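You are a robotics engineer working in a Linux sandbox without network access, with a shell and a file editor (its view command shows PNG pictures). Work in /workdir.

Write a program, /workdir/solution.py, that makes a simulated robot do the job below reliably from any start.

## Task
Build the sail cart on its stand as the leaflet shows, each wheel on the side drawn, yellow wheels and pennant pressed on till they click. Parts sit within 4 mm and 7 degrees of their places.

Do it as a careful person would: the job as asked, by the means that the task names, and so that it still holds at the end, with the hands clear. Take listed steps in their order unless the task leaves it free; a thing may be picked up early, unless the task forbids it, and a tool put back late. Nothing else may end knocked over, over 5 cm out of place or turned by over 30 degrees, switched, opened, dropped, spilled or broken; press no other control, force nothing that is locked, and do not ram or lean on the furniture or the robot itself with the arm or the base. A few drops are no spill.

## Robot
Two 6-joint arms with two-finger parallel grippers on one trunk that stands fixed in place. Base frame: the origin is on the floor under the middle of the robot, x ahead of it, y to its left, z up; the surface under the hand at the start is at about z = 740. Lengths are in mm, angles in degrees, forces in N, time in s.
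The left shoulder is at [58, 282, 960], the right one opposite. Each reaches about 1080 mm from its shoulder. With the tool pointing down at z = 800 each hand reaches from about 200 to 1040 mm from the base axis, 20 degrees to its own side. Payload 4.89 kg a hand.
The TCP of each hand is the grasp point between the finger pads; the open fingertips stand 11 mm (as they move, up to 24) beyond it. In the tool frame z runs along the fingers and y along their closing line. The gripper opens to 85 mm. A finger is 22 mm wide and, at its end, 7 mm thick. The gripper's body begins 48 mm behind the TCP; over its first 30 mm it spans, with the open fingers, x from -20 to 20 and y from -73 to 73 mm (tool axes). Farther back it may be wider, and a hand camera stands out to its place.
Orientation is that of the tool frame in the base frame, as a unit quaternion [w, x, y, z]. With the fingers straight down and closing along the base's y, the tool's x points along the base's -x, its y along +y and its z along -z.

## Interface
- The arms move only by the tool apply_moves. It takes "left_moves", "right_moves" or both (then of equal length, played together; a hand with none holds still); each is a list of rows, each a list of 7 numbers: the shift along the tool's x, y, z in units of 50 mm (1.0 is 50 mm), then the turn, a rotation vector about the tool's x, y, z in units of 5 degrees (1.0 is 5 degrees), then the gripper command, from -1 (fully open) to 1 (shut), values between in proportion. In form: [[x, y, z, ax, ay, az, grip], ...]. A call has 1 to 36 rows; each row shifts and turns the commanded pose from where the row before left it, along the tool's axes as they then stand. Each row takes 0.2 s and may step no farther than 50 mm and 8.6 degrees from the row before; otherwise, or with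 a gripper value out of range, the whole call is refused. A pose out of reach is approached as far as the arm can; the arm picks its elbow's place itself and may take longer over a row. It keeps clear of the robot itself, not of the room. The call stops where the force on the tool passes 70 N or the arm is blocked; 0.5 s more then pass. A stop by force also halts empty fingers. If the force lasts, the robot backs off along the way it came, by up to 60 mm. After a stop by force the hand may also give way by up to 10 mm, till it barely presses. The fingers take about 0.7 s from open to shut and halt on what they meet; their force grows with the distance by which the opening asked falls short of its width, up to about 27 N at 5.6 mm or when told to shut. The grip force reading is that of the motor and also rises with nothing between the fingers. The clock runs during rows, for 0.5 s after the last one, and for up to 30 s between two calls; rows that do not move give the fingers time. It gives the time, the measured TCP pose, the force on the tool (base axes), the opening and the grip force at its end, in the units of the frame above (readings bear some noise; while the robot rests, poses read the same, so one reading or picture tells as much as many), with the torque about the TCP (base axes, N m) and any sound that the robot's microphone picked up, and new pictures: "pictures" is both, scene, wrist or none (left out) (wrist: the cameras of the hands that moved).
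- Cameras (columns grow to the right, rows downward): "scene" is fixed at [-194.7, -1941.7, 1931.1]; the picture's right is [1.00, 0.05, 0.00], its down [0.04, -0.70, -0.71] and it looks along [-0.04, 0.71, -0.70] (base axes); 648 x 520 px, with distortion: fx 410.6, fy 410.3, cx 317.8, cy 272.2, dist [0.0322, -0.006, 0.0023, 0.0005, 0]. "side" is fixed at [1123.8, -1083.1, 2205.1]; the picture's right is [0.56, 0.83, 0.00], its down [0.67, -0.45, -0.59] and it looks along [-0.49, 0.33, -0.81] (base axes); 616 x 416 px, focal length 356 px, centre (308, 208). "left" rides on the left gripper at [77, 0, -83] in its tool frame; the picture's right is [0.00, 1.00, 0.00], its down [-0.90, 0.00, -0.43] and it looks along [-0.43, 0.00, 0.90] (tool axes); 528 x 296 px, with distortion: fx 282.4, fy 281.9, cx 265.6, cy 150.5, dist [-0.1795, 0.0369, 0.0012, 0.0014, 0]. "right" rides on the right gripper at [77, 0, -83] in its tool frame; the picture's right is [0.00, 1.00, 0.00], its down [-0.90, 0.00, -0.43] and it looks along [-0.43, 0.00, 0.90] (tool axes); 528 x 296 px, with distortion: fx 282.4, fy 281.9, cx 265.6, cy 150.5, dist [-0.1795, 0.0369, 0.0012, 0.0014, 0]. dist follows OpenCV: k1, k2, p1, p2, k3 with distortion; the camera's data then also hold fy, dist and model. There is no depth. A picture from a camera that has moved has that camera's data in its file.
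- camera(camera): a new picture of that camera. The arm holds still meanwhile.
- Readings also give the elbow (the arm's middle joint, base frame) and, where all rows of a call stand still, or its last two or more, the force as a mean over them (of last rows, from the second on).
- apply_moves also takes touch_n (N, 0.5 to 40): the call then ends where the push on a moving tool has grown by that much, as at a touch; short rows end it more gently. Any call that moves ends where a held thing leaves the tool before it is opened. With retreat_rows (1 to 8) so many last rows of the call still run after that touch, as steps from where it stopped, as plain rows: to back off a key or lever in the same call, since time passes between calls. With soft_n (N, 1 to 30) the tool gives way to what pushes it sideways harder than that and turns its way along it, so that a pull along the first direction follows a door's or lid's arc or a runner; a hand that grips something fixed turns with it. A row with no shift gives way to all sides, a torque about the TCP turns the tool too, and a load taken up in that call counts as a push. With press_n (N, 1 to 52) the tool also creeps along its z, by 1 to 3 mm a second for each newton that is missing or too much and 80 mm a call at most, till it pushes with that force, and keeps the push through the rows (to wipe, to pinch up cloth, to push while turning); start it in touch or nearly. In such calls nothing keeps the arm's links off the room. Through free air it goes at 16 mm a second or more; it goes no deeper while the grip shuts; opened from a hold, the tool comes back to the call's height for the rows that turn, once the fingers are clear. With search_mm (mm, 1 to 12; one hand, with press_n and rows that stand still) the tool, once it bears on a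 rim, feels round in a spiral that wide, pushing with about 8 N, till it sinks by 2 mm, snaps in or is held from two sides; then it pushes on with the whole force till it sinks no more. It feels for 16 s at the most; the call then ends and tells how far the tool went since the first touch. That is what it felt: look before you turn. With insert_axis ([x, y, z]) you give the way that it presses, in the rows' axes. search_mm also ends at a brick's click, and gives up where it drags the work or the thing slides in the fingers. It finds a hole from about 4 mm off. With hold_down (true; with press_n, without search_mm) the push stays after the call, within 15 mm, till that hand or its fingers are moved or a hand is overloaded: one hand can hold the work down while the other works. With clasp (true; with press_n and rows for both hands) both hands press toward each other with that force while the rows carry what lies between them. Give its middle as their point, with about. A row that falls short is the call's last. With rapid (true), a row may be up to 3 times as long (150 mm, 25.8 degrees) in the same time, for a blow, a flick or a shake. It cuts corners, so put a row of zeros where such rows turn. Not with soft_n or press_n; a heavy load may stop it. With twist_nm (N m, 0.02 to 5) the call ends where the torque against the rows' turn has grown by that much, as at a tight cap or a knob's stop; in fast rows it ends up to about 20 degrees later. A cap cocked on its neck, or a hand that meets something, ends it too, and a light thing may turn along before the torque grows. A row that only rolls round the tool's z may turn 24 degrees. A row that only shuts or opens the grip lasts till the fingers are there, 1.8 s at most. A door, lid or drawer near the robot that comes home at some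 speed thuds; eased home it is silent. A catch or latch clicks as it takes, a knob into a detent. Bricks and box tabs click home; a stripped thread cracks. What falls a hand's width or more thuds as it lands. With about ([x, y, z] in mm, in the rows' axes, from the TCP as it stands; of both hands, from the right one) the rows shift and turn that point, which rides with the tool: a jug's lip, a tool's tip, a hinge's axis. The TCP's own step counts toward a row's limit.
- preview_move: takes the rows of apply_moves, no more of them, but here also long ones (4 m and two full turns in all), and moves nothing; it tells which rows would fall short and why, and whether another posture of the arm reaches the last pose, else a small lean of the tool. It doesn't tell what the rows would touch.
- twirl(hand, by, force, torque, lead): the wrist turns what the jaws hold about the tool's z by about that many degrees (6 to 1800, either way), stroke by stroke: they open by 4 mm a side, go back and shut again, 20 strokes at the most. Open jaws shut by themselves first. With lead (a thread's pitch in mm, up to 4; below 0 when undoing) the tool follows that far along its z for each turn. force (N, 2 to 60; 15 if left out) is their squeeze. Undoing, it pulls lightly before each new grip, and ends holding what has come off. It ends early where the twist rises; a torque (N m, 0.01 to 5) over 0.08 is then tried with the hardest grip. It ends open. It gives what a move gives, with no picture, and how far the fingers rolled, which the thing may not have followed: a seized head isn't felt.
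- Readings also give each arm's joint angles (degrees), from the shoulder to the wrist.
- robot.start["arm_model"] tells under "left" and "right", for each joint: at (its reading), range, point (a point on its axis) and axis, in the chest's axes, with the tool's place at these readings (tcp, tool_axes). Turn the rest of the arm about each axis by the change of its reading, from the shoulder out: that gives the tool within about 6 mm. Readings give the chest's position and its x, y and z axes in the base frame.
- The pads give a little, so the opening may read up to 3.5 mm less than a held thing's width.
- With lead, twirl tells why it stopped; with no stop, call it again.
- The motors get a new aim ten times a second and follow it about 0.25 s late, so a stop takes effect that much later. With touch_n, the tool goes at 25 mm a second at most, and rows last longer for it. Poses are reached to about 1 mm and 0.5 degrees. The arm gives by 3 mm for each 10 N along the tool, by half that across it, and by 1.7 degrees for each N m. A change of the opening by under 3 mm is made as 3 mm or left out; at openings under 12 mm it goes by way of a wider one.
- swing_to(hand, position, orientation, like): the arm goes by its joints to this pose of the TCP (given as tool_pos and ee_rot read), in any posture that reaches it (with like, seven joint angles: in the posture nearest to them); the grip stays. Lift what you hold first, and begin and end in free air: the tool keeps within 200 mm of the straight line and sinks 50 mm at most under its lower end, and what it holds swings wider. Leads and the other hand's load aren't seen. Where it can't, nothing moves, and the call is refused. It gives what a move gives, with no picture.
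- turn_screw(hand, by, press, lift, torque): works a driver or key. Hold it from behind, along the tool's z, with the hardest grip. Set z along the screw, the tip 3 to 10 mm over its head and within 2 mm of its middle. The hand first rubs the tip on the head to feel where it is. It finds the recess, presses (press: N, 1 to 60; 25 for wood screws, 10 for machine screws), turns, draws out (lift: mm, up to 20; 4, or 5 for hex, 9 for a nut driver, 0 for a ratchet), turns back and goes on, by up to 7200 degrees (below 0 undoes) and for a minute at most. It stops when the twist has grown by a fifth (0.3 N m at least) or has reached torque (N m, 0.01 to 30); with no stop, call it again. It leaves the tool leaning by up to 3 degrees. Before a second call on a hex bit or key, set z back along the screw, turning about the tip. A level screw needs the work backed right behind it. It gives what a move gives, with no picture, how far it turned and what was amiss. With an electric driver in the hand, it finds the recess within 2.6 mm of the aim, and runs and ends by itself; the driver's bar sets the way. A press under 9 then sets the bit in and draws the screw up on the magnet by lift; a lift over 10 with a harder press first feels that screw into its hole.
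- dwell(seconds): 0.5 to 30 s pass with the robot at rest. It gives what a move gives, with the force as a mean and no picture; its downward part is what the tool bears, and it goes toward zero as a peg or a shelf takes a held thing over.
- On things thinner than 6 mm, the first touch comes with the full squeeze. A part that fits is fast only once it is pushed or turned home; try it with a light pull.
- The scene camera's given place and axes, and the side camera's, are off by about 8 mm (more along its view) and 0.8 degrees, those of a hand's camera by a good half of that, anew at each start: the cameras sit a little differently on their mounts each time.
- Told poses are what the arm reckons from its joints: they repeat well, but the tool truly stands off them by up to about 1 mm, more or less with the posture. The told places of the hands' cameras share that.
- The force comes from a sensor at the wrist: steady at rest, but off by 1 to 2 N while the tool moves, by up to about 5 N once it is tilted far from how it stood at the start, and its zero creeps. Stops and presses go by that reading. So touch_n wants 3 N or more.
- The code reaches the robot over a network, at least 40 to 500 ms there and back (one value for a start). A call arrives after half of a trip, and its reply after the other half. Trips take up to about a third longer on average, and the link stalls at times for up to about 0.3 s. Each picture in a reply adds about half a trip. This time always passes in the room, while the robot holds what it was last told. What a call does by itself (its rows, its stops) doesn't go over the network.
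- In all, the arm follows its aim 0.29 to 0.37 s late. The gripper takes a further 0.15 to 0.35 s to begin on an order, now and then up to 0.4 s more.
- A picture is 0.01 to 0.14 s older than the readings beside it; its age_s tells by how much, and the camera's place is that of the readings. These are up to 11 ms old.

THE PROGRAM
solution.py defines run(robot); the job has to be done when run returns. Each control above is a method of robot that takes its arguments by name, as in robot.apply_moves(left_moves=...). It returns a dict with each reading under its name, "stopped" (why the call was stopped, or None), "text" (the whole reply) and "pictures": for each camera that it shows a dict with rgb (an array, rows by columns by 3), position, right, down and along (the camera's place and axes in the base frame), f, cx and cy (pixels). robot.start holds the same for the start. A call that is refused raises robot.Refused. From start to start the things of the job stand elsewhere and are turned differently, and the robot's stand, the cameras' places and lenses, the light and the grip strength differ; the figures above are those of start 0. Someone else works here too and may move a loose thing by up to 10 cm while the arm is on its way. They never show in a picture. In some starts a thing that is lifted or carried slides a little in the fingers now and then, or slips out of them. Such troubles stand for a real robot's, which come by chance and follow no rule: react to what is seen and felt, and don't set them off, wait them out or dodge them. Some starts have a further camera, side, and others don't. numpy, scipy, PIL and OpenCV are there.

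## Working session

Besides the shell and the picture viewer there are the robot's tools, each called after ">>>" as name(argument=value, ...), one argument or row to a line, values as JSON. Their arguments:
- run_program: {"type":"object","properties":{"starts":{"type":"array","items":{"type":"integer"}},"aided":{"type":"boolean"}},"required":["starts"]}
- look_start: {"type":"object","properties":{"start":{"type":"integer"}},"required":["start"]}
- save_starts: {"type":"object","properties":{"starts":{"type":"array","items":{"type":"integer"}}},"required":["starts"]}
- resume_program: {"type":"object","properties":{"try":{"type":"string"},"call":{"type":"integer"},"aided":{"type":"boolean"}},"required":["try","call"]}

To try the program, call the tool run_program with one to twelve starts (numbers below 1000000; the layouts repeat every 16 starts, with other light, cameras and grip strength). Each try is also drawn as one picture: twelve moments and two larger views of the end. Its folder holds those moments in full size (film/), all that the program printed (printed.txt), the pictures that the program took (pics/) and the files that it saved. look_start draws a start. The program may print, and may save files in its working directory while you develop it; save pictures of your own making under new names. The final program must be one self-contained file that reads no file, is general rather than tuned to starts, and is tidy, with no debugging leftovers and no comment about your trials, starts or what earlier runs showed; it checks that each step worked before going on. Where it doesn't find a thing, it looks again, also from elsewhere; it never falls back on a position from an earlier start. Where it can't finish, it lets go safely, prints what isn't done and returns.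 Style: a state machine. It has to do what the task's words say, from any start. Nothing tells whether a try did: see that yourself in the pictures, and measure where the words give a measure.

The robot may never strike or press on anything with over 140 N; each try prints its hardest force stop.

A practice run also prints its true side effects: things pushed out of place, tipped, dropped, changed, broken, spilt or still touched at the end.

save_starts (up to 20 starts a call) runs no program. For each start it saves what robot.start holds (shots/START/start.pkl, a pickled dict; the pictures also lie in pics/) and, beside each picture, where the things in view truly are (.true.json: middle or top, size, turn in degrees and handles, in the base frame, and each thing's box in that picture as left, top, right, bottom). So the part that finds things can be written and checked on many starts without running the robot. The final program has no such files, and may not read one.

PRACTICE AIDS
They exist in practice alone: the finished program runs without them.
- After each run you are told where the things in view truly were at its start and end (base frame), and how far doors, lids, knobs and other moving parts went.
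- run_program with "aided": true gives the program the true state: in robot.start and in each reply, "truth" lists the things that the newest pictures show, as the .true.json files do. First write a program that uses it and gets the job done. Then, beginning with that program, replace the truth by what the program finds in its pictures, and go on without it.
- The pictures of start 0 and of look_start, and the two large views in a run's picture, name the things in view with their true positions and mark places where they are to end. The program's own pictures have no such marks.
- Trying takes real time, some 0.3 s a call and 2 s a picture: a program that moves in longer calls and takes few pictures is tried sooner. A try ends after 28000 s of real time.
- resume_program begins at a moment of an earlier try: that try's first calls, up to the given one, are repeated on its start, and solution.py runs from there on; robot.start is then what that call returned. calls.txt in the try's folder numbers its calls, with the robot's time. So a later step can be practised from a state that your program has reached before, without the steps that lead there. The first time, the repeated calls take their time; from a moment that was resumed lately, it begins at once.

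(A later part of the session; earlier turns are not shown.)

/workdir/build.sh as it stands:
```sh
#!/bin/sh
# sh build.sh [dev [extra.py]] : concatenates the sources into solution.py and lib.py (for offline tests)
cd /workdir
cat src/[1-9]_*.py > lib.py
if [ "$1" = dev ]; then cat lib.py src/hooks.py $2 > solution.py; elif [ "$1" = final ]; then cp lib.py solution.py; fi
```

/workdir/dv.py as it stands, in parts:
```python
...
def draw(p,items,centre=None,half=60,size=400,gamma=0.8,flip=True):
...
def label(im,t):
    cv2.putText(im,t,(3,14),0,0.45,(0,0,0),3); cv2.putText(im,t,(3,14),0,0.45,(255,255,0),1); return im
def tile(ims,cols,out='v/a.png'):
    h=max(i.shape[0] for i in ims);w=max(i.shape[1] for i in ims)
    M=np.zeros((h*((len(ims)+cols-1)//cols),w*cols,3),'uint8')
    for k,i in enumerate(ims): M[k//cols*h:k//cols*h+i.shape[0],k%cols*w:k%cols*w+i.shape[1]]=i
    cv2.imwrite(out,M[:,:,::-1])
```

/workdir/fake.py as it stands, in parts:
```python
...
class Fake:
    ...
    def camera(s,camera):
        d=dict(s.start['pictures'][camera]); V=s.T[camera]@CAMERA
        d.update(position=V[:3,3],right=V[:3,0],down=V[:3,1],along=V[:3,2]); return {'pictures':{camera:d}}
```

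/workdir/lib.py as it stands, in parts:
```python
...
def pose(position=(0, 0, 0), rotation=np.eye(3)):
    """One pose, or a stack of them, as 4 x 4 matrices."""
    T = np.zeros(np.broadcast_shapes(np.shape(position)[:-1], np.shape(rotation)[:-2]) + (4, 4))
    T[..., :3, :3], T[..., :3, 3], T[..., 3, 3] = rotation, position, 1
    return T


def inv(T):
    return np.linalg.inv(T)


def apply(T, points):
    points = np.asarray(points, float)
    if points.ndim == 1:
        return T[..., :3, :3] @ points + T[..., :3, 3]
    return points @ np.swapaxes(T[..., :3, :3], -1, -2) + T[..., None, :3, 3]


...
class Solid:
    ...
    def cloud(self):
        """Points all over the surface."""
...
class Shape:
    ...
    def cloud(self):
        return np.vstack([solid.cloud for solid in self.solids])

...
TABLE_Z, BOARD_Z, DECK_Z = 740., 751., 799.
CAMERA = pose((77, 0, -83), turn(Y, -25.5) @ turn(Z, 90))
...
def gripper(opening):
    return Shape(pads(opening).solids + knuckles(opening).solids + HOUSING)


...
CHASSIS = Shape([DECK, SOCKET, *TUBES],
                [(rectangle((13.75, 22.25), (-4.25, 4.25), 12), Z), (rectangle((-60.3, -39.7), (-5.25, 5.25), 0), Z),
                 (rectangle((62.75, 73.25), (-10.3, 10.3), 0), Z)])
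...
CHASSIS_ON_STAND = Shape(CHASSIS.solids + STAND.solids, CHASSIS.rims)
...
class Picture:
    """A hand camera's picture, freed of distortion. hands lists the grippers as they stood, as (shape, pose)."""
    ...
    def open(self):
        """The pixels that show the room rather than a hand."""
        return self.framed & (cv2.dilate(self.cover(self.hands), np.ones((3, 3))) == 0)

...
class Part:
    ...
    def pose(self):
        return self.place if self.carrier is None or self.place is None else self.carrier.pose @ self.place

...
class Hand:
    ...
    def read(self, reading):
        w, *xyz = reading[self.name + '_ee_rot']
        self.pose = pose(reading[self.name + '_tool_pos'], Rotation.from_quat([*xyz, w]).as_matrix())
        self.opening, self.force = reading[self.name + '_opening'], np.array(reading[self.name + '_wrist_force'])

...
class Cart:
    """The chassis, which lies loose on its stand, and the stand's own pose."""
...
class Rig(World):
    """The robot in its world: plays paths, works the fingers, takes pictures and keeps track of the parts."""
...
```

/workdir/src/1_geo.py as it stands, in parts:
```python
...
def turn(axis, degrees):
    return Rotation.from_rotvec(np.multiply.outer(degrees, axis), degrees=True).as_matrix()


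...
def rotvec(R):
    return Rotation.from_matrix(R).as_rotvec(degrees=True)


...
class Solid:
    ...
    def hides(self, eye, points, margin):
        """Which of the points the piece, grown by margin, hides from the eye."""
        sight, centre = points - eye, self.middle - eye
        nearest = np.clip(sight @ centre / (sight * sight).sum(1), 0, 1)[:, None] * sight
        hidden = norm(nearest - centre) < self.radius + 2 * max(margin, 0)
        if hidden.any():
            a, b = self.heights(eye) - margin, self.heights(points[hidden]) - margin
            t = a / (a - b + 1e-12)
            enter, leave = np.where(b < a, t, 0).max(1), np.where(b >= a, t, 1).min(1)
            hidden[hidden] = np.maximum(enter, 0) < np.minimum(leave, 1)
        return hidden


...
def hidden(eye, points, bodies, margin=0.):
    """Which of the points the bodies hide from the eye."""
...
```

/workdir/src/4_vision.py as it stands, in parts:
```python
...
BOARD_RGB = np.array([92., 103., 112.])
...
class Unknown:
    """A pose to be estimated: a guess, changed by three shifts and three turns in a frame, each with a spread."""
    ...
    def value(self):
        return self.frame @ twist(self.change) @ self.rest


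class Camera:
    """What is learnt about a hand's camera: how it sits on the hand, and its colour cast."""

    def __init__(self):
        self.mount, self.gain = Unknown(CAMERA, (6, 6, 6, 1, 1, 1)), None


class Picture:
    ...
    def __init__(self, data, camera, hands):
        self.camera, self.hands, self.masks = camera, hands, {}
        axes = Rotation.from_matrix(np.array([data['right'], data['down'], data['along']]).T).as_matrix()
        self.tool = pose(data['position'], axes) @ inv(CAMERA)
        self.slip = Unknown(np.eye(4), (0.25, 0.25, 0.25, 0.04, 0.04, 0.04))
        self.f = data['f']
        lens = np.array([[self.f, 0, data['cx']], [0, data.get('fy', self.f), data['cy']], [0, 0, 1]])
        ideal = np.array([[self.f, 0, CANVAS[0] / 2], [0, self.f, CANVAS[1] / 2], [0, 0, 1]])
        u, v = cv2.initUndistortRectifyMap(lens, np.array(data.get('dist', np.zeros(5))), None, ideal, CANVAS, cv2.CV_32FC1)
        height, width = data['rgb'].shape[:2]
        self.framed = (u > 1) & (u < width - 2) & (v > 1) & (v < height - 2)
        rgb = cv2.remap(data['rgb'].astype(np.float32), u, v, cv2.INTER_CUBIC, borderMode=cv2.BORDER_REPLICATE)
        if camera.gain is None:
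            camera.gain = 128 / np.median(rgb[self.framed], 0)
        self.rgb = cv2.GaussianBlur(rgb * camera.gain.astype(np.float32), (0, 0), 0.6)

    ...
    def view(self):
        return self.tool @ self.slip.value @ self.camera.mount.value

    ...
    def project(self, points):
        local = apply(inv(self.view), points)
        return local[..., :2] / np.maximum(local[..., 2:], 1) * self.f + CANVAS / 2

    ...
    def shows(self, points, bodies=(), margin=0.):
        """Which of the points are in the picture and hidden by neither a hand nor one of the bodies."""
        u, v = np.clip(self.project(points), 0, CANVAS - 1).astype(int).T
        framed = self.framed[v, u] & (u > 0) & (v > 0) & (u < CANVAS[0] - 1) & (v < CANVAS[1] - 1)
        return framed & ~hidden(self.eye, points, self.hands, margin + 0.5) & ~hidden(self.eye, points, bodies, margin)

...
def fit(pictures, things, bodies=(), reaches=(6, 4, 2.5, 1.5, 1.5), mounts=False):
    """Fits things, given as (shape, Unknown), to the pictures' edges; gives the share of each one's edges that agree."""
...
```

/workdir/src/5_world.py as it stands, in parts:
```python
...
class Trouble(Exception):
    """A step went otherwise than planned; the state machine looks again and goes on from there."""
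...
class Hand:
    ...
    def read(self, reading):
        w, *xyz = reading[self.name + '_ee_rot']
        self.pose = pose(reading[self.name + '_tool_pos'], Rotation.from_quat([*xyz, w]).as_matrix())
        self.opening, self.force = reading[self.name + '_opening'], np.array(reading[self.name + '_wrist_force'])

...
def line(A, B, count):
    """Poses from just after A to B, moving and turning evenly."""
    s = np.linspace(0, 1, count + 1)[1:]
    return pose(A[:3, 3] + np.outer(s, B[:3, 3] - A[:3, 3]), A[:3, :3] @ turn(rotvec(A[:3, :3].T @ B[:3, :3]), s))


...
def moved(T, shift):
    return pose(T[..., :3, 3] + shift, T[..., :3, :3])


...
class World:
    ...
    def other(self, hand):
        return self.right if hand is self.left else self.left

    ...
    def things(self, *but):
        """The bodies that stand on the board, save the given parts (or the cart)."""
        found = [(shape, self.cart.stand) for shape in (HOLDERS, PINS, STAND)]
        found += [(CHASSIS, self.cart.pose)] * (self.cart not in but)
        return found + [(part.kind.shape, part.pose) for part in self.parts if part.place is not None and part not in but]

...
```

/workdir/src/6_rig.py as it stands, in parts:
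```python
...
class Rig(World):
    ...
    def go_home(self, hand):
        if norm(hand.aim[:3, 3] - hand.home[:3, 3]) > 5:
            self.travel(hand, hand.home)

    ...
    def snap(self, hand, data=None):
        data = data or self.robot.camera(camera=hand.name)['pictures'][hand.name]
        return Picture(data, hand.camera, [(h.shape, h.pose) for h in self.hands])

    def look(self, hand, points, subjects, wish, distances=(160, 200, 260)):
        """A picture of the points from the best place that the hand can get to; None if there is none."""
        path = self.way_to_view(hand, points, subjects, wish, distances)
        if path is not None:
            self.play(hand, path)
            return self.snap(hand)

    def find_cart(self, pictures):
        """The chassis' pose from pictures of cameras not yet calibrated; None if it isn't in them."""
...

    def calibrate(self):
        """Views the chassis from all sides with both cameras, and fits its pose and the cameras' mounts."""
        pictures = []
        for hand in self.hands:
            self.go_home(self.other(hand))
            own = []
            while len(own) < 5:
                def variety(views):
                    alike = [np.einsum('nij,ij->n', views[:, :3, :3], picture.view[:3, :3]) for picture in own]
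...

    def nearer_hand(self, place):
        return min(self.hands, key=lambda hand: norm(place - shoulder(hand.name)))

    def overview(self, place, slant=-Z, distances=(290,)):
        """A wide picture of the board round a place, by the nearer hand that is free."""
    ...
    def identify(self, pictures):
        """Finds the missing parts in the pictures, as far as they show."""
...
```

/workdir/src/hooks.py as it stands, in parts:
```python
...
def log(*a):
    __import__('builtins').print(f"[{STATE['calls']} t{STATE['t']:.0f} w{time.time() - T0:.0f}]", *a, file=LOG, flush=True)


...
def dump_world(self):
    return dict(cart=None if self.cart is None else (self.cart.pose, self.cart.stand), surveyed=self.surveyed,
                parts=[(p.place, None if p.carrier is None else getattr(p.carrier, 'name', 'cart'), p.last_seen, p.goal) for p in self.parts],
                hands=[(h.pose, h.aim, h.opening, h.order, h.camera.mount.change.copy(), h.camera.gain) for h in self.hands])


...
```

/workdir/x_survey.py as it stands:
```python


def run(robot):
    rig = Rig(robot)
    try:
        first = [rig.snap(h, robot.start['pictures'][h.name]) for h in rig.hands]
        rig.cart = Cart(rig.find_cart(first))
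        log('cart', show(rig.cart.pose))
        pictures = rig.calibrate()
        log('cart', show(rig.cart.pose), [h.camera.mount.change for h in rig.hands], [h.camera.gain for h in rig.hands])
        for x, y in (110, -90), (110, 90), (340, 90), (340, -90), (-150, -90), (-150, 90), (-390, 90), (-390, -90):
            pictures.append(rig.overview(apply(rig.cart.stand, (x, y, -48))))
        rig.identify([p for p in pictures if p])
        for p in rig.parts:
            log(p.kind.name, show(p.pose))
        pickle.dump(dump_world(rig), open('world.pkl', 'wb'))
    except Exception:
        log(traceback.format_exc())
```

>>> run_program(
  starts=[0,2],
)

```text
start 0: the program ran to its end; ended at 69 s after 22 calls; force stops 0; side effects: none; picture: runs/006_start0/film.png
truly, at the start (base frame, mm): wheel axle middle [691.0, 325.0, 803.0], turned 178.0 degrees; axle bead middle [607.0, 310.0, 757.0], turned 48.0 degrees; wheel axle middle [752.0, 489.0, 797.0], turned -69.0 degrees; axle bead middle [593.0, 107.0, 757.0], turned -43.0 degrees; cart mast middle [825.0, -145.0, 840.0], turned -90.0 degrees; striped sail middle [796.0, -265.0, 811.0], turned 180.0 degrees; cart seat middle [712.0, -350.0, 774.0], turned 173.0 degrees; cart nose middle [671.0, -256.0, 764.0], turned -117.0 degrees; cart wheel middle [815.0, 271.0, 757.0], turned 93.0 degrees; cart wheel middle [641.0, 431.0, 757.0], turned -169.0 degrees; mast pennant middle [570.0, -236.0, 756.0], turned -94.0 degrees; cart chassis middle [725.0, 45.0, 793.0], turned -90.0 degrees; sail cart board middle [725.0, 45.0, 766.0], turned -90.0 degrees
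truly, at the end (base frame, mm): wheel axle middle [691.0, 325.0, 803.0], turned 178.0 degrees; wheel axle middle [752.0, 489.0, 797.0], turned -69.0 degrees; axle bead middle [593.0, 107.0, 757.0], turned -43.0 degrees; cart mast middle [825.0, -145.0, 840.0], turned -90.0 degrees; striped sail middle [796.0, -265.0, 811.0], turned 180.0 degrees; cart seat middle [712.0, -350.0, 774.0], turned 173.0 degrees; cart nose middle [671.0, -256.0, 764.0], turned -117.0 degrees; cart wheel middle [815.0, 271.0, 757.0], turned 93.0 degrees; cart wheel middle [641.0, 431.0, 757.0], turned -169.0 degrees; mast pennant middle [570.0, -236.0, 756.0], turned -94.0 degrees; cart chassis middle [725.0, 45.0, 793.0], turned -90.0 degrees; sail cart board middle [725.0, 45.0, 766.0], turned -90.0 degrees; sail cart leaflet middle [1033.0, 16.0, 873.0], turned -91.0 degrees
  return _methods._mean(a, axis=axis, dtype=dtype,
  ret = um.true_divide(

start 2: the program ran to its end; ended at 33 s after 11 calls; force stops 0; side effects: none; picture: runs/006_start2/film.png
truly, at the start (base frame, mm): wheel axle middle [780.0, 286.0, 803.0], turned 49.0 degrees; axle bead middle [952.0, 405.0, 746.0], turned 89.0 degrees; wheel axle middle [582.0, 229.0, 797.0], turned -124.0 degrees; axle bead middle [900.0, 284.0, 757.0], turned -22.0 degrees; cart mast middle [875.0, -145.0, 840.0], turned -90.0 degrees; striped sail middle [846.0, -265.0, 811.0], turned 180.0 degrees; cart seat middle [614.0, -373.0, 774.0], turned 56.0 degrees; cart nose middle [626.0, -251.0, 764.0], turned -33.0 degrees; cart wheel middle [654.0, 396.0, 757.0], turned 168.0 degrees; cart wheel middle [599.0, 118.0, 756.0], turned 152.0 degrees; mast pennant middle [795.0, -184.0, 756.0], turned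 23.0 degrees; cart chassis middle [775.0, 45.0, 793.0], turned -90.0 degrees
truly, at the end (base frame, mm): wheel axle middle [780.0, 286.0, 803.0], turned 49.0 degrees; wheel axle middle [582.0, 229.0, 797.0], turned -124.0 degrees; axle bead middle [900.0, 284.0, 757.0], turned -22.0 degrees; cart mast middle [875.0, -145.0, 840.0], turned -90.0 degrees; striped sail middle [846.0, -265.0, 811.0], turned 180.0 degrees; cart seat middle [614.0, -373.0, 774.0], turned 56.0 degrees; cart nose middle [626.0, -251.0, 764.0], turned -33.0 degrees; cart wheel middle [654.0, 396.0, 757.0], turned 168.0 degrees; cart wheel middle [599.0, 118.0, 756.0], turned 152.0 degrees; mast pennant middle [795.0, -184.0, 756.0], turned 23.0 degrees; cart chassis middle [775.0, 45.0, 793.0], turned -90.0 degrees; sail cart board middle [775.0, 45.0, 766.0], turned -90.0 degrees; sail cart leaflet middle [1093.0, 19.0, 873.0], turned -81.0 degrees
```

```bash
cd /workdir; cat runs/006_start0/log.txt | tail -40; tail -20 runs/006_start2/log.txt
```

```text
[0 t0 w4] cart [722.5  45.1 799. ] z[0. 0. 1.] x[ 0. -1.  0.]
[1 t7 w7]   mv r 11  [ 379.9 -480.7 1080.3] err [-0.1 -0.7  0.3] 0.0 F [0.3 0.3 0.2] op 85.3
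[1 t7 w8] way_to_view left 10 (0.2s)
[2 t10 w10]   mv l 11  [749.4  87.  920.3] err [ 0.1  -0.21  0.09] 0.2 F [-0.8  0.2 -0.1] op 85.3
[3 t10 w10] pic 2 left
[3 t10 w11] way_to_view left 27 (0.1s)
[4 t18 w15]   mv l 28  [739.1  77.  927.8] err [-0.18  0.2   0.24] 0.4 F [-0.6 -0.1  0.3] op 85.3
[5 t18 w16] pic 3 left
[5 t18 w16] way_to_view left 16 (0.1s)
[6 t23 w18]   mv l 17  [704.  -18.1 912.4] err [0.02 0.3  0.37] 0.3 F [-0.2 -0.8  0.1] op 85.3
[7 t23 w19] pic 4 left
[7 t23 w19] way_to_view left 25 (0.2s)
[8 t29 w22]   mv l 26  [761.   53.8 926.4] err [0.37 0.29 0.38] 0.2 F [-0.7  0.  -0.2] op 85.3
[9 t29 w23] pic 5 left
[9 t29 w24] way_to_view left 25 (0.5s)
[10 t36 w27]   mv l 26  [769.4 110.6 908.4] err [0.59 0.06 0.24] 0.2 F [-0.6  0.3  0. ] op 85.3
[11 t36 w28] pic 6 left
[12 t41 w30]   mv l 15  [ 380.7  480.6 1079.3] err [ 0.7  0.6 -0.7] 0.2 F [ 0.1 -0.4  0.1] op 85.3
[12 t41 w30] way_to_view right 20 (0.2s)
[13 t46 w32]   mv r 21  [695.6  86.4 921.5] err [-0.82 -0.56  0.61] 0.2 F [-0.7 -0.2  0.4] op 85.3
[14 t46 w33] pic 7 right
[14 t46 w34] way_to_view right 26 (0.2s)
[15 t53 w37]   mv r 27  [682.2  42.2 929.8] err [ 0.06 -0.59  0.42] 0.3 F [ 0.  -0.3  0.4] op 85.3
[16 t53 w37] pic 8 right
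[16 t53 w38] way_to_view right 16 (0.1s)
[17 t58 w40]   mv r 17  [766.9 -14.3 913.7] err [ 0.12 -1.16  0.41] 0.2 F [-0.2  0.2 -0.7] op 85.3
[18 t58 w41] pic 9 right
[18 t58 w41] way_to_view right 27 (0.1s)
[19 t65 w45]   mv r 28  [758.5 -26.5 909.2] err [ 0.11 -0.4   0.32] 0.1 F [-0.1 -0.5 -0.8] op 85.3
[20 t65 w46] pic 10 right
[20 t65 w46] way_to_view right 11 (0.3s)
[21 t69 w49]   mv r 12  [679.  110.6 914. ] err [-0.42 -1.32  0.93] 0.2 F [-0.5  0.   1. ] op 85.3
[22 t69 w49] pic 11 right
[22 t69 w49] Traceback (most recent call last):
  File "solution.py", line 1222, in run
    pictures = rig.calibrate()
  File "solution.py", line 1065, in calibrate
    raise Trouble('the cameras could not be calibrated')
<run_path>.Trouble: the cameras could not be calibrated

[3 t10 w9] pic 2 left
[3 t10 w10] way_to_view left 27 (0.4s)
[4 t18 w14]   mv l 28  [788.1  70.2 919.1] err [-0.09  0.25  0.56] 0.2 F [0.  0.  0.4] op 85.2
[5 t18 w15] pic 3 left
[5 t18 w15] way_to_view left 16 (0.1s)
[6 t23 w18]   mv l 17  [753.2 -18.4 904. ] err [-0.43 -0.22 -0.08] 0.2 F [ 0.   0.7 -0.3] op 85.2
[7 t23 w18] pic 4 left
[7 t23 w19] way_to_view left 24 (0.1s)
[8 t29 w21]   mv l 25  [763.3  13.4 919.5] err [-0.21 -0.17 -0.  ] 0.3 F [ 0.2 -0.1 -0.3] op 85.2
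[9 t29 w22] pic 5 left
[9 t29 w23] way_to_view left 10 (0.4s)
[10 t33 w24]   mv l 11  [746.3 -29.4 895.3] err [ 0.16 -0.72  0.19] 0.1 F [ 0.2  1.2 -0.3] op 85.2
[11 t33 w25] pic 6 left
[11 t33 w25] Traceback (most recent call last):
  File "solution.py", line 1222, in run
    pictures = rig.calibrate()
  File "solution.py", line 1065, in calibrate
    raise Trouble('the cameras could not be calibrated')
<run_path>.Trouble: the cameras could not be calibrated
```

```bash
cd /workdir; cat >> dv.py <<'E'
class Still:
    def __init__(s,st): s.start=st
def restore(w,rig=None):
    if rig is None:
        rig=Rig(Still(pickle.load(open('shots/0/start.pkl','rb'))))
    if w['cart'] is not None: rig.cart=Cart(w['cart'][1]); rig.cart.pose=w['cart'][0]
    rig.surveyed=w['surveyed']
    for h,(T,aim,op,order,ch,gain) in zip(rig.hands,w['hands']):
        h.pose,h.aim,h.opening,h.order=T,aim,op,order; h.camera.mount.change=ch.copy(); h.camera.gain=gain
    for p,(place,car,last,goal) in zip(rig.parts,w['parts']):
        p.place,p.last_seen,p.goal=place,last,goal; p.carrier={None:None,'left':rig.left,'right':rig.right,'cart':rig.cart}[car]
    return rig
def loadpic(f,rig):
    d=pickle.load(open(f,'rb')); data=dict(d['data']); data['rgb']=cv2.imdecode(data['rgb'],1)
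    h=rig.left if d['hand']=='left' else rig.right
    p=Picture(data,h.camera,[(gripper(round(np.clip(x[2],0,85))),x[0]) for x in d['world']['hands']]); p.world=d['world']; p.hand=d['hand']; p.name=f[-7:-4]; p.call=d['call']
    return p
def show(T):
    return 'None' if T is None else f'{T[:3, 3].round(1)} z{T[:3, 2].round(2)} x{T[:3, 0].round(2)}'
E
cat > t4.py <<'E'
from dv import *
import sys
ims=[]
for run in sys.argv[1:]:
  for f in sorted(glob.glob(f'runs/{run}/p*.pkl'))[2:]:
    rig=restore(pickle.load(open(f,'rb'))['world']); p=loadpic(f,rig)
    print(f,show(rig.cart.pose),[h.camera.mount.change for h in rig.hands])
    ims.append(label(draw(p,[(CHASSIS_ON_STAND,rig.cart.pose)],rig.cart.pose[:3,3],130,380),p.name))
tile(ims,5)
E
python3 t4.py 006_start0 006_start2
```

```text
runs/006_start0/p002.pkl [722.5  45.1 799. ] z[0. 0. 1.] x[ 0. -1.  0.] [array([0., 0., 0., 0., 0., 0.]), array([0., 0., 0., 0., 0., 0.])]
runs/006_start0/p003.pkl [721.8  46.9 799. ] z[-0.  0.  1.] x[-0. -1.  0.] [array([-0.54, -0.44,  2.83, -0.06,  0.38,  0.05]), array([0., 0., 0., 0., 0., 0.])]
runs/006_start0/p004.pkl [724.7  44.7 799.1] z[0. 0. 1.] x[-0. -1.  0.] [array([-4.53,  0.05,  2.83,  0.08,  0.45,  0.15]), array([0., 0., 0., 0., 0., 0.])]
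runs/006_start0/p005.pkl [724.7  44.9 799.5] z[0. 0. 1.] x[-0. -1.  0.] [array([-4.5 ,  0.3 ,  2.36,  0.05,  0.46,  0.04]), array([0., 0., 0., 0., 0., 0.])]
runs/006_start0/p006.pkl [724.7  44.9 799.6] z[0. 0. 1.] x[-0. -1.  0.] [array([-4.51,  0.44,  2.36,  0.07,  0.46,  0.03]), array([0., 0., 0., 0., 0., 0.])]
runs/006_start0/p007.pkl [724.8  44.9 799.6] z[0. 0. 1.] x[-0. -1.  0.] [array([-4.61,  0.39,  2.36,  0.06,  0.49,  0.04]), array([0., 0., 0., 0., 0., 0.])]
runs/006_start0/p008.pkl [723.2  45.3 799.7] z[0. 0. 1.] x[ 0. -1.  0.] [array([0., 0., 0., 0., 0., 0.]), array([-0.55, -1.47,  6.31, -0.11,  0.16,  0.06])]
runs/006_start0/p009.pkl [724.   44.9 799.8] z[0. 0. 1.] x[ 0. -1.  0.] [array([0., 0., 0., 0., 0., 0.]), array([-1.24, -2.26,  5.95, -0.15,  0.23,  0.06])]
runs/006_start0/p010.pkl [724.2  44.8 799.2] z[ 0. -0.  1.] x[-0. -1.  0.] [array([0., 0., 0., 0., 0., 0.]), array([-1.37, -2.58,  6.67, -0.15,  0.21,  0.22])]
runs/006_start0/p011.pkl [724.2  44.8 798.9] z[0. 0. 1.] x[-0. -1.  0.] [array([0., 0., 0., 0., 0., 0.]), array([-1.34, -2.7 ,  6.86, -0.18,  0.23,  0.18])]
runs/006_start2/p002.pkl [770.8  42.5 799. ] z[0. 0. 1.] x[-0.01 -1.    0.  ] [array([0., 0., 0., 0., 0., 0.]), array([0., 0., 0., 0., 0., 0.])]
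runs/006_start2/p003.pkl [773.7  44.7 798.9] z[0. 0. 1.] x[ 0. -1.  0.] [array([ 0.28,  0.49, -7.42, -0.31, -0.18, -0.02]), array([0., 0., 0., 0., 0., 0.])]
runs/006_start2/p004.pkl [773.2  45.1 798.8] z[-0. -0.  1.] x[ 0. -1. -0.] [array([-0.05,  1.93, -3.88,  0.34, -0.04,  0.02]), array([0., 0., 0., 0., 0., 0.])]
runs/006_start2/p005.pkl [773.1  45.1 799.2] z[-0. -0.  1.] x[-0.01 -1.   -0.  ] [array([ 0.4 ,  1.  , -3.92,  0.08, -0.26,  0.44]), array([0., 0., 0., 0., 0., 0.])]
runs/006_start2/p006.pkl [773.6  45.  799.4] z[-0.   -0.01  1.  ] x[-0.   -1.   -0.01] [array([-1.76,  0.03, -4.43, -0.23,  0.32,  0.09]), array([0., 0., 0., 0., 0., 0.])]
```

View /workdir/v/a.png

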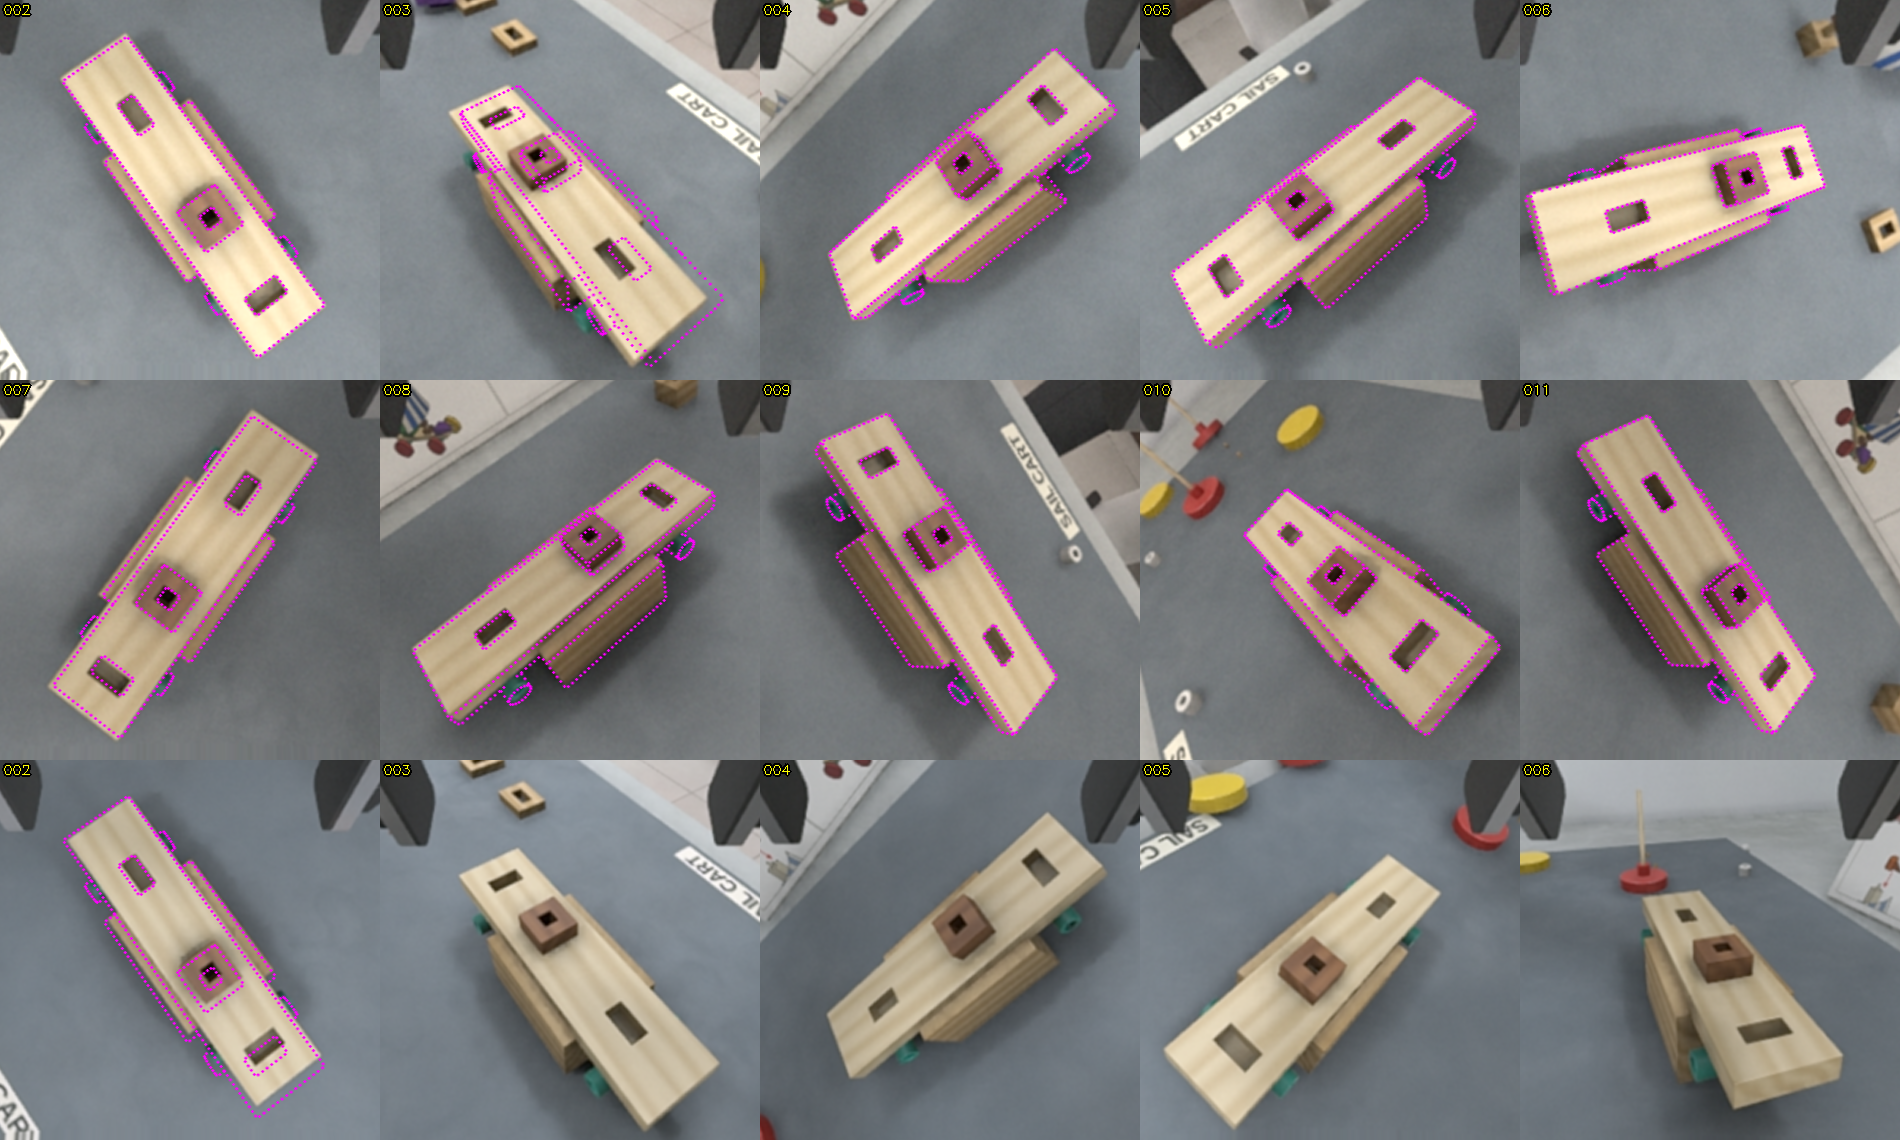

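```bash
cd /workdir; python3 - <<'E'
s=open('src/1_geo.py').read()
s=s.replace("hidden[hidden] = np.maximum(enter, 0) < np.minimum(leave, 1)","hidden[hidden] = (enter > 0) & (enter < np.minimum(leave, 1))")
open('src/1_geo.py','w').write(s)
s=open('src/4_vision.py').read()
s=s.replace("~hidden(self.eye, points, self.hands, margin + 0.5)","~hidden(self.eye, points, self.hands, 0.7)")
open('src/4_vision.py','w').write(s)
E
sh build.sh dev x_survey.py; cat > t5.py <<'E'
from dv import *
import sys
for run in sys.argv[1:]:
    F=sorted(glob.glob(f'runs/{run}/p*.pkl'))[2:12]
    rig=restore(pickle.load(open(F[0],'rb'))['world']); P=[loadpic(f,rig) for f in F]
    for n in range(1,len(P)+1):
        cart = Unknown(rig.cart.stand, (8, 8, 0.7, 0.2, 0.2, 2))
        t=time.time()
        sh=fit(P[:n], [(CHASSIS_ON_STAND, cart)], (), (14, 10, 6, 4, 2.5, 1.5, 1.5), True)[0]; rig.cart=Cart(cart.value)
        print(n,round(sh,2),cart.value[:3,3],rotvec(cart.value[:3,:3]@turn(Z,90)),[h.camera.mount.change for h in rig.hands],round(time.time()-t,1))
    for p in P: print(p.slip.change)
E
python3 t5.py 006_start0 006_start2; python3 -c "
import numpy as np;print(np.load('v/calL.npy'),np.load('v/calR.npy'))"
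```

```text
1 0.96 [721.79  46.52 799.04] [-0.01 -0.01 -0.04] [array([-0.8 , -0.73,  2.79, -0.06,  0.39,  0.01]), array([0., 0., 0., 0., 0., 0.])] 0.1
2 0.93 [724.69  44.7  799.08] [-0.09  0.02 -0.19] [array([-4.53,  0.05,  2.82,  0.08,  0.45,  0.15]), array([0., 0., 0., 0., 0., 0.])] 0.1
3 0.93 [724.7   44.95 799.48] [-0.08  0.04 -0.08] [array([-4.5 ,  0.31,  2.36,  0.05,  0.46,  0.03]), array([0., 0., 0., 0., 0., 0.])] 0.2
4 0.92 [724.74  44.89 799.56] [-0.07  0.06 -0.08] [array([-4.5 ,  0.43,  2.36,  0.07,  0.45,  0.04]), array([0., 0., 0., 0., 0., 0.])] 0.3
5 0.93 [724.76  44.89 799.61] [-0.08  0.06 -0.07] [array([-4.61,  0.39,  2.36,  0.06,  0.49,  0.04]), array([0., 0., 0., 0., 0., 0.])] 0.4
6 0.93 [724.77  44.89 799.63] [-0.08  0.06 -0.07] [array([-4.61,  0.4 ,  2.34,  0.06,  0.49,  0.04]), array([-1.57, -2.7 ,  6.22, -0.11,  0.14,  0.21])] 0.4
7 0.93 [724.55  44.86 799.26] [-0.07  0.06 -0.04] [array([-4.7 ,  0.21,  2.67,  0.06,  0.51,  0.01]), array([-1.23, -2.46,  6.55, -0.14,  0.18,  0.17])] 0.4
8 0.93 [724.54  44.83 799.2 ] [-0.04  0.06 -0.04] [array([-4.76,  0.19,  2.72,  0.06,  0.52,  0.01]), array([-1.44, -2.67,  6.63, -0.17,  0.24,  0.2 ])] 0.5
9 0.93 [724.49  44.79 799.07] [-0.04  0.08 -0.03] [array([-4.8 ,  0.13,  2.83,  0.06,  0.53,  0.  ]), array([-1.31, -2.55,  6.72, -0.16,  0.22,  0.19])] 0.6
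10 0.93 [724.44  44.8  798.9 ] [-0.05  0.05  0.01] [array([-4.85,  0.07,  2.97,  0.07,  0.54, -0.03]), array([-1.64, -2.58,  6.88, -0.16,  0.28,  0.16])] 0.7
[ 0.12  0.27  0.11 -0.02  0.01  0.01]
[ 0.04 -0.21  0.04  0.01  0.01 -0.01]
[-0.16 -0.39 -0.4   0.02 -0.01  0.02]
[-0.2   0.07  0.11  0.   -0.01  0.01]
[ 0.19  0.25  0.15 -0.02  0.   -0.01]
[ 0.18 -0.11  0.15  0.01  0.01 -0.  ]
[-0.05  0.12 -0.15  0.   -0.   -0.01]
[ 0.21  0.22  0.18 -0.02  0.01  0.01]
[-0.23  0.14 -0.17  0.   -0.01  0.  ]
[-0.11 -0.37 -0.    0.01 -0.    0.  ]
1 0.96 [773.07  44.13 798.89] [-0.01  0.02 -0.07] [array([ 0.47, -0.52, -8.01, -0.35, -0.21,  0.07]), array([0., 0., 0., 0., 0., 0.])] 0.1
2 0.94 [774.8   45.1  798.78] [-0.02  0.06 -0.14] [array([-0.76,  1.62, -7.9 , -0.28, -0.12,  0.15]), array([0., 0., 0., 0., 0., 0.])] 0.1
3 0.94 [774.96  45.32 799.46] [-0.02  0.06 -0.14] [array([-0.73,  1.81, -8.53, -0.3 , -0.15,  0.14]), array([0., 0., 0., 0., 0., 0.])] 0.2
4 0.93 [775.06  45.32 799.73] [0.04 0.05 0.05] [array([-1.06,  2.33, -8.68, -0.21, -0.02, -0.01]), array([0., 0., 0., 0., 0., 0.])] 0.2
5 0.92 [775.07  45.33 799.87] [0.06 0.01 0.02] [array([-1.07,  2.47, -8.84, -0.19, -0.02,  0.03]), array([0., 0., 0., 0., 0., 0.])] 0.3
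[ 0.01 -0.06  0.12  0.01 -0.01 -0.01]
[ 0.06  0.07 -0.18 -0.    0.01 -0.01]
[ 0.03 -0.03  0.12 -0.   -0.01  0.02]
[-0.13  0.03  0.03 -0.   -0.   -0.01]
[ 0.04 -0.02 -0.11 -0.    0.01  0.01]
[-4.73720143e+00  7.10114918e-01  2.08237453e+00  1.66916116e-01
  5.06907295e-01 -1.07781498e-03  0.00000000e+00  0.00000000e+00
  0.00000000e+00  0.00000000e+00] [-1.94780166 -2.36601732  6.52038769 -0.16022712  0.32097975  0.19475685
  0.          0.          0.          0.        ]
```

```bash
cd /workdir; python3 - <<'E'
s=open('src/4_vision.py').read()
s=s.replace('''    """What is learnt about a hand's camera: how it sits on the hand, and its colour cast."""

    def __init__(self):
        self.mount, self.gain = Unknown(CAMERA, (6, 6, 6, 1, 1, 1)), None''','''    """What is learnt about a hand's camera: how it sits on the hand, its colour cast, and how far off its arm reckons."""

    def __init__(self):
        self.mount, self.gain, self.offset = Unknown(CAMERA, (6, 6, 6, 1, 1, 1)), None, np.zeros(3)''')
s=s.replace("self.tool = pose(data['position'], axes) @ inv(CAMERA)","self.tool = pose(data['position'] + camera.offset, axes) @ inv(CAMERA)")
open('src/4_vision.py','w').write(s)
s=open('src/5_world.py').read()
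s=s.replace("pose(reading[self.name + '_tool_pos'], Rot","pose(reading[self.name + '_tool_pos'] + self.camera.offset, Rot")
open('src/5_world.py','w').write(s)
s=open('src/6_rig.py').read()
a=s.index('    def calibrate(self):'); b=s.index('    def nearer_hand')
s=s[:a]+'''    def calibrate(self, hand):
        """Views the chassis from all sides, and fits its pose, the camera's mount and its colour cast."""
        def variety(views):
            alike = [np.einsum('nij,ij->n', views[:, :3, :3], picture.view[:3, :3]) for picture in pictures]
            return np.max(alike, 0) + np.abs(views[:, 2, 2] + 0.7) if pictures else 6 * views[:, 2, 2]

        self.go_home(self.other(hand))
        pictures, T = [], self.cart.stand
        while len(pictures) < 5:
            picture = self.look(hand, apply(T, CHASSIS.cloud[::90]), [self.cart], variety, (190, 230))
            T = T if pictures or picture is None else self.find_cart([picture])
            if picture is None or T is None:
                raise Trouble('the chassis cannot be viewed')
            pictures.append(picture)
            cart = Unknown(pose((*T[:2, 3], DECK_Z), T[:3, :3]), (8, 8, 0.6, 0.15, 0.15, 2))
            share = fit(pictures, [(CHASSIS_ON_STAND, cart)], (), (14, 10, 6, 4, 2.5, 1.5, 1.5), True)[0]
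            T = cart.value
        if share < 0.6:
            raise Trouble('the camera could not be calibrated')
        board = apply(T, np.mgrid[-200:200:12, -130:130:12, -48:-47].reshape(3, -1).T)
        colours = [p.rgb[tuple(p.project(board[p.shows(board, self.things(), 8)]).astype(int).T[::-1])] for p in pictures]
        hand.camera.gain = hand.camera.gain * BOARD_RGB / np.median(np.vstack(colours), 0)
        return T

    def agree_on_cart(self, poses):
        """Sets the cart midway between where the two arms reckon it, and notes how far off each is."""
        middle = line(*poses, 2)[0]
        self.cart = Cart(pose((*middle[:2, 3], DECK_Z), turn(Z, rotvec(middle[:3, :3])[2])))
        for hand, T in zip(self.hands, poses):
            shift = self.cart.pose[:3, 3] - T[:3, 3]
            hand.camera.offset, hand.pose, hand.aim = hand.camera.offset + shift, moved(hand.pose, shift), moved(hand.aim, shift)

'''+s[b:]
open('src/6_rig.py','w').write(s)
s=open('src/hooks.py').read()
s=s.replace("h.camera.mount.change.copy(), h.camera.gain)","h.camera.mount.change.copy(), h.camera.gain, h.camera.offset)")
open('src/hooks.py','w').write(s)
s=open('dv.py').read()
s=s.replace("(T,aim,op,order,ch,gain) in","(T,aim,op,order,ch,gain,off) in").replace("h.camera.gain=gain","h.camera.gain=gain; h.camera.offset=off")
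open('dv.py','w').write(s)
E
cat > x_survey.py <<'E'


def run(robot):
    rig = Rig(robot)
    try:
        first = [rig.snap(h, robot.start['pictures'][h.name]) for h in rig.hands]
        rig.cart = Cart(rig.find_cart(first))
        log('cart', show(rig.cart.pose))
        rig.agree_on_cart([rig.calibrate(hand) for hand in rig.hands])
        log('cart', show(rig.cart.pose), [(h.camera.mount.change, h.camera.gain, h.camera.offset) for h in rig.hands])
        pictures = []
        for x, y in (110, -90), (110, 90), (340, 90), (340, -90), (-150, -90), (-150, 90), (-390, 90), (-390, -90):
            pictures.append(rig.overview(apply(rig.cart.stand, (x, y, -48))))
        rig.identify([p for p in pictures if p])
        for p in rig.parts:
            log(p.kind.name, show(p.pose))
        pickle.dump(dump_world(rig), open('world.pkl', 'wb'))
    except Exception:
        log(traceback.format_exc())
E
sh build.sh dev x_survey.py
```

```text
(no output)
```

>>> run_program(
  starts=[0,2,14],
)

```text
start 0: the program ran to its end; ended at 106 s after 39 calls; force stops 0; side effects: none; picture: runs/007_start0/film.png
truly, at the start (base frame, mm): wheel axle middle [691.0, 325.0, 803.0], turned 178.0 degrees; axle bead middle [607.0, 310.0, 757.0], turned 48.0 degrees; wheel axle middle [752.0, 489.0, 797.0], turned -69.0 degrees; axle bead middle [593.0, 107.0, 757.0], turned -43.0 degrees; cart mast middle [825.0, -145.0, 840.0], turned -90.0 degrees; striped sail middle [796.0, -265.0, 811.0], turned 180.0 degrees; cart seat middle [712.0, -350.0, 774.0], turned 173.0 degrees; cart nose middle [671.0, -256.0, 764.0], turned -117.0 degrees; cart wheel middle [815.0, 271.0, 757.0], turned 93.0 degrees; cart wheel middle [641.0, 431.0, 757.0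], turned -169.0 degrees; mast pennant middle [570.0, -236.0, 756.0], turned -94.0 degrees; cart chassis middle [725.0, 45.0, 793.0], turned -90.0 degrees; sail cart board middle [725.0, 45.0, 766.0], turned -90.0 degrees
truly, at the end (base frame, mm): wheel axle middle [691.0, 325.0, 803.0], turned 178.0 degrees; axle bead middle [607.0, 310.0, 757.0], turned 48.0 degrees; wheel axle middle [752.0, 489.0, 797.0], turned -69.0 degrees; axle bead middle [593.0, 107.0, 757.0], turned -43.0 degrees; cart mast middle [825.0, -145.0, 840.0], turned -90.0 degrees; striped sail middle [796.0, -265.0, 811.0], turned 180.0 degrees; cart seat middle [712.0, -350.0, 774.0], turned 173.0 degrees; cart nose middle [671.0, -256.0, 764.0], turned -117.0 degrees; cart wheel middle [815.0, 271.0, 757.0], turned 93.0 degrees; cart wheel middle [641.0, 431.0, 757.0], turned -169.0 degrees; mast pennant middle [570.0, -236.0, 756.0], turned -94.0 degrees; cart chassis middle [725.0, 45.0, 793.0], turned -90.0 degrees

start 2: the program ran to its end; ended at 120 s after 40 calls; force stops 0; side effects: none; picture: runs/007_start2/film.png
truly, at the start (base frame, mm): wheel axle middle [780.0, 286.0, 803.0], turned 49.0 degrees; axle bead middle [952.0, 405.0, 746.0], turned 89.0 degrees; wheel axle middle [582.0, 229.0, 797.0], turned -124.0 degrees; axle bead middle [900.0, 284.0, 757.0], turned -22.0 degrees; cart mast middle [875.0, -145.0, 840.0], turned -90.0 degrees; striped sail middle [846.0, -265.0, 811.0], turned 180.0 degrees; cart seat middle [614.0, -373.0, 774.0], turned 56.0 degrees; cart nose middle [626.0, -251.0, 764.0], turned -33.0 degrees; cart wheel middle [654.0, 396.0, 757.0], turned 168.0 degrees; cart wheel middle [599.0, 118.0, 756.0],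 turned 152.0 degrees; mast pennant middle [795.0, -184.0, 756.0], turned 23.0 degrees; cart chassis middle [775.0, 45.0, 793.0], turned -90.0 degrees
truly, at the end (base frame, mm): wheel axle middle [780.0, 286.0, 803.0], turned 49.0 degrees; wheel axle middle [582.0, 229.0, 797.0], turned -124.0 degrees; cart mast middle [875.0, -145.0, 840.0], turned -90.0 degrees; striped sail middle [846.0, -265.0, 811.0], turned 180.0 degrees; cart seat middle [614.0, -373.0, 774.0], turned 56.0 degrees; cart nose middle [626.0, -251.0, 764.0], turned -33.0 degrees; cart wheel middle [654.0, 396.0, 757.0], turned 168.0 degrees; cart wheel middle [599.0, 118.0, 756.0], turned 152.0 degrees; mast pennant middle [795.0, -184.0, 756.0], turned 23.0 degrees; cart chassis middle [775.0, 45.0, 793.0], turned -90.0 degrees

start 14: the program ran to its end; ended at 112 s after 39 calls; force stops 0; side effects: none; picture: runs/007_start14/film.png
truly, at the start (base frame, mm): wheel axle middle [593.0, 265.0, 803.0], turned -162.0 degrees; axle bead middle [545.0, 344.0, 746.0], turned -128.0 degrees; wheel axle middle [560.0, 49.0, 803.0], turned -15.0 degrees; axle bead middle [758.0, 536.0, 746.0], turned 1.0 degrees; cart mast middle [825.0, -95.0, 840.0], turned -90.0 degrees; striped sail middle [796.0, -215.0, 811.0], turned 180.0 degrees; cart seat middle [694.0, -96.0, 774.0], turned -111.0 degrees; cart nose middle [578.0, -171.0, 764.0], turned -101.0 degrees; cart wheel middle [844.0, 209.0, 757.0], turned -144.0 degrees; cart wheel middle [698.0, 502.0, 757.0], turned 44.0 degrees; cart chassis middle [725.0, 95.0, 793.0], turned -90.0 degrees; sail cart board middle [725.0, 95.0, 766.0], turned -90.0 degrees
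truly, at the end (base frame, mm): wheel axle middle [593.0, 265.0, 803.0], turned -162.0 degrees; axle bead middle [545.0, 344.0, 746.0], turned -128.0 degrees; wheel axle middle [560.0, 49.0, 803.0], turned -15.0 degrees; axle bead middle [758.0, 536.0, 746.0], turned 1.0 degrees; cart mast middle [825.0, -95.0, 840.0], turned -90.0 degrees; striped sail middle [796.0, -215.0, 811.0], turned 180.0 degrees; cart seat middle [694.0, -96.0, 774.0], turned -111.0 degrees; cart nose middle [578.0, -171.0, 764.0], turned -101.0 degrees; cart wheel middle [844.0, 209.0, 757.0], turned -144.0 degrees; cart wheel middle [698.0, 502.0, 757.0], turned 44.0 degrees; mast pennant middle [846.0, -249.0, 756.0], turned 100.0 degrees; cart chassis middle [725.0, 95.0, 793.0], turned -90.0 degrees
```

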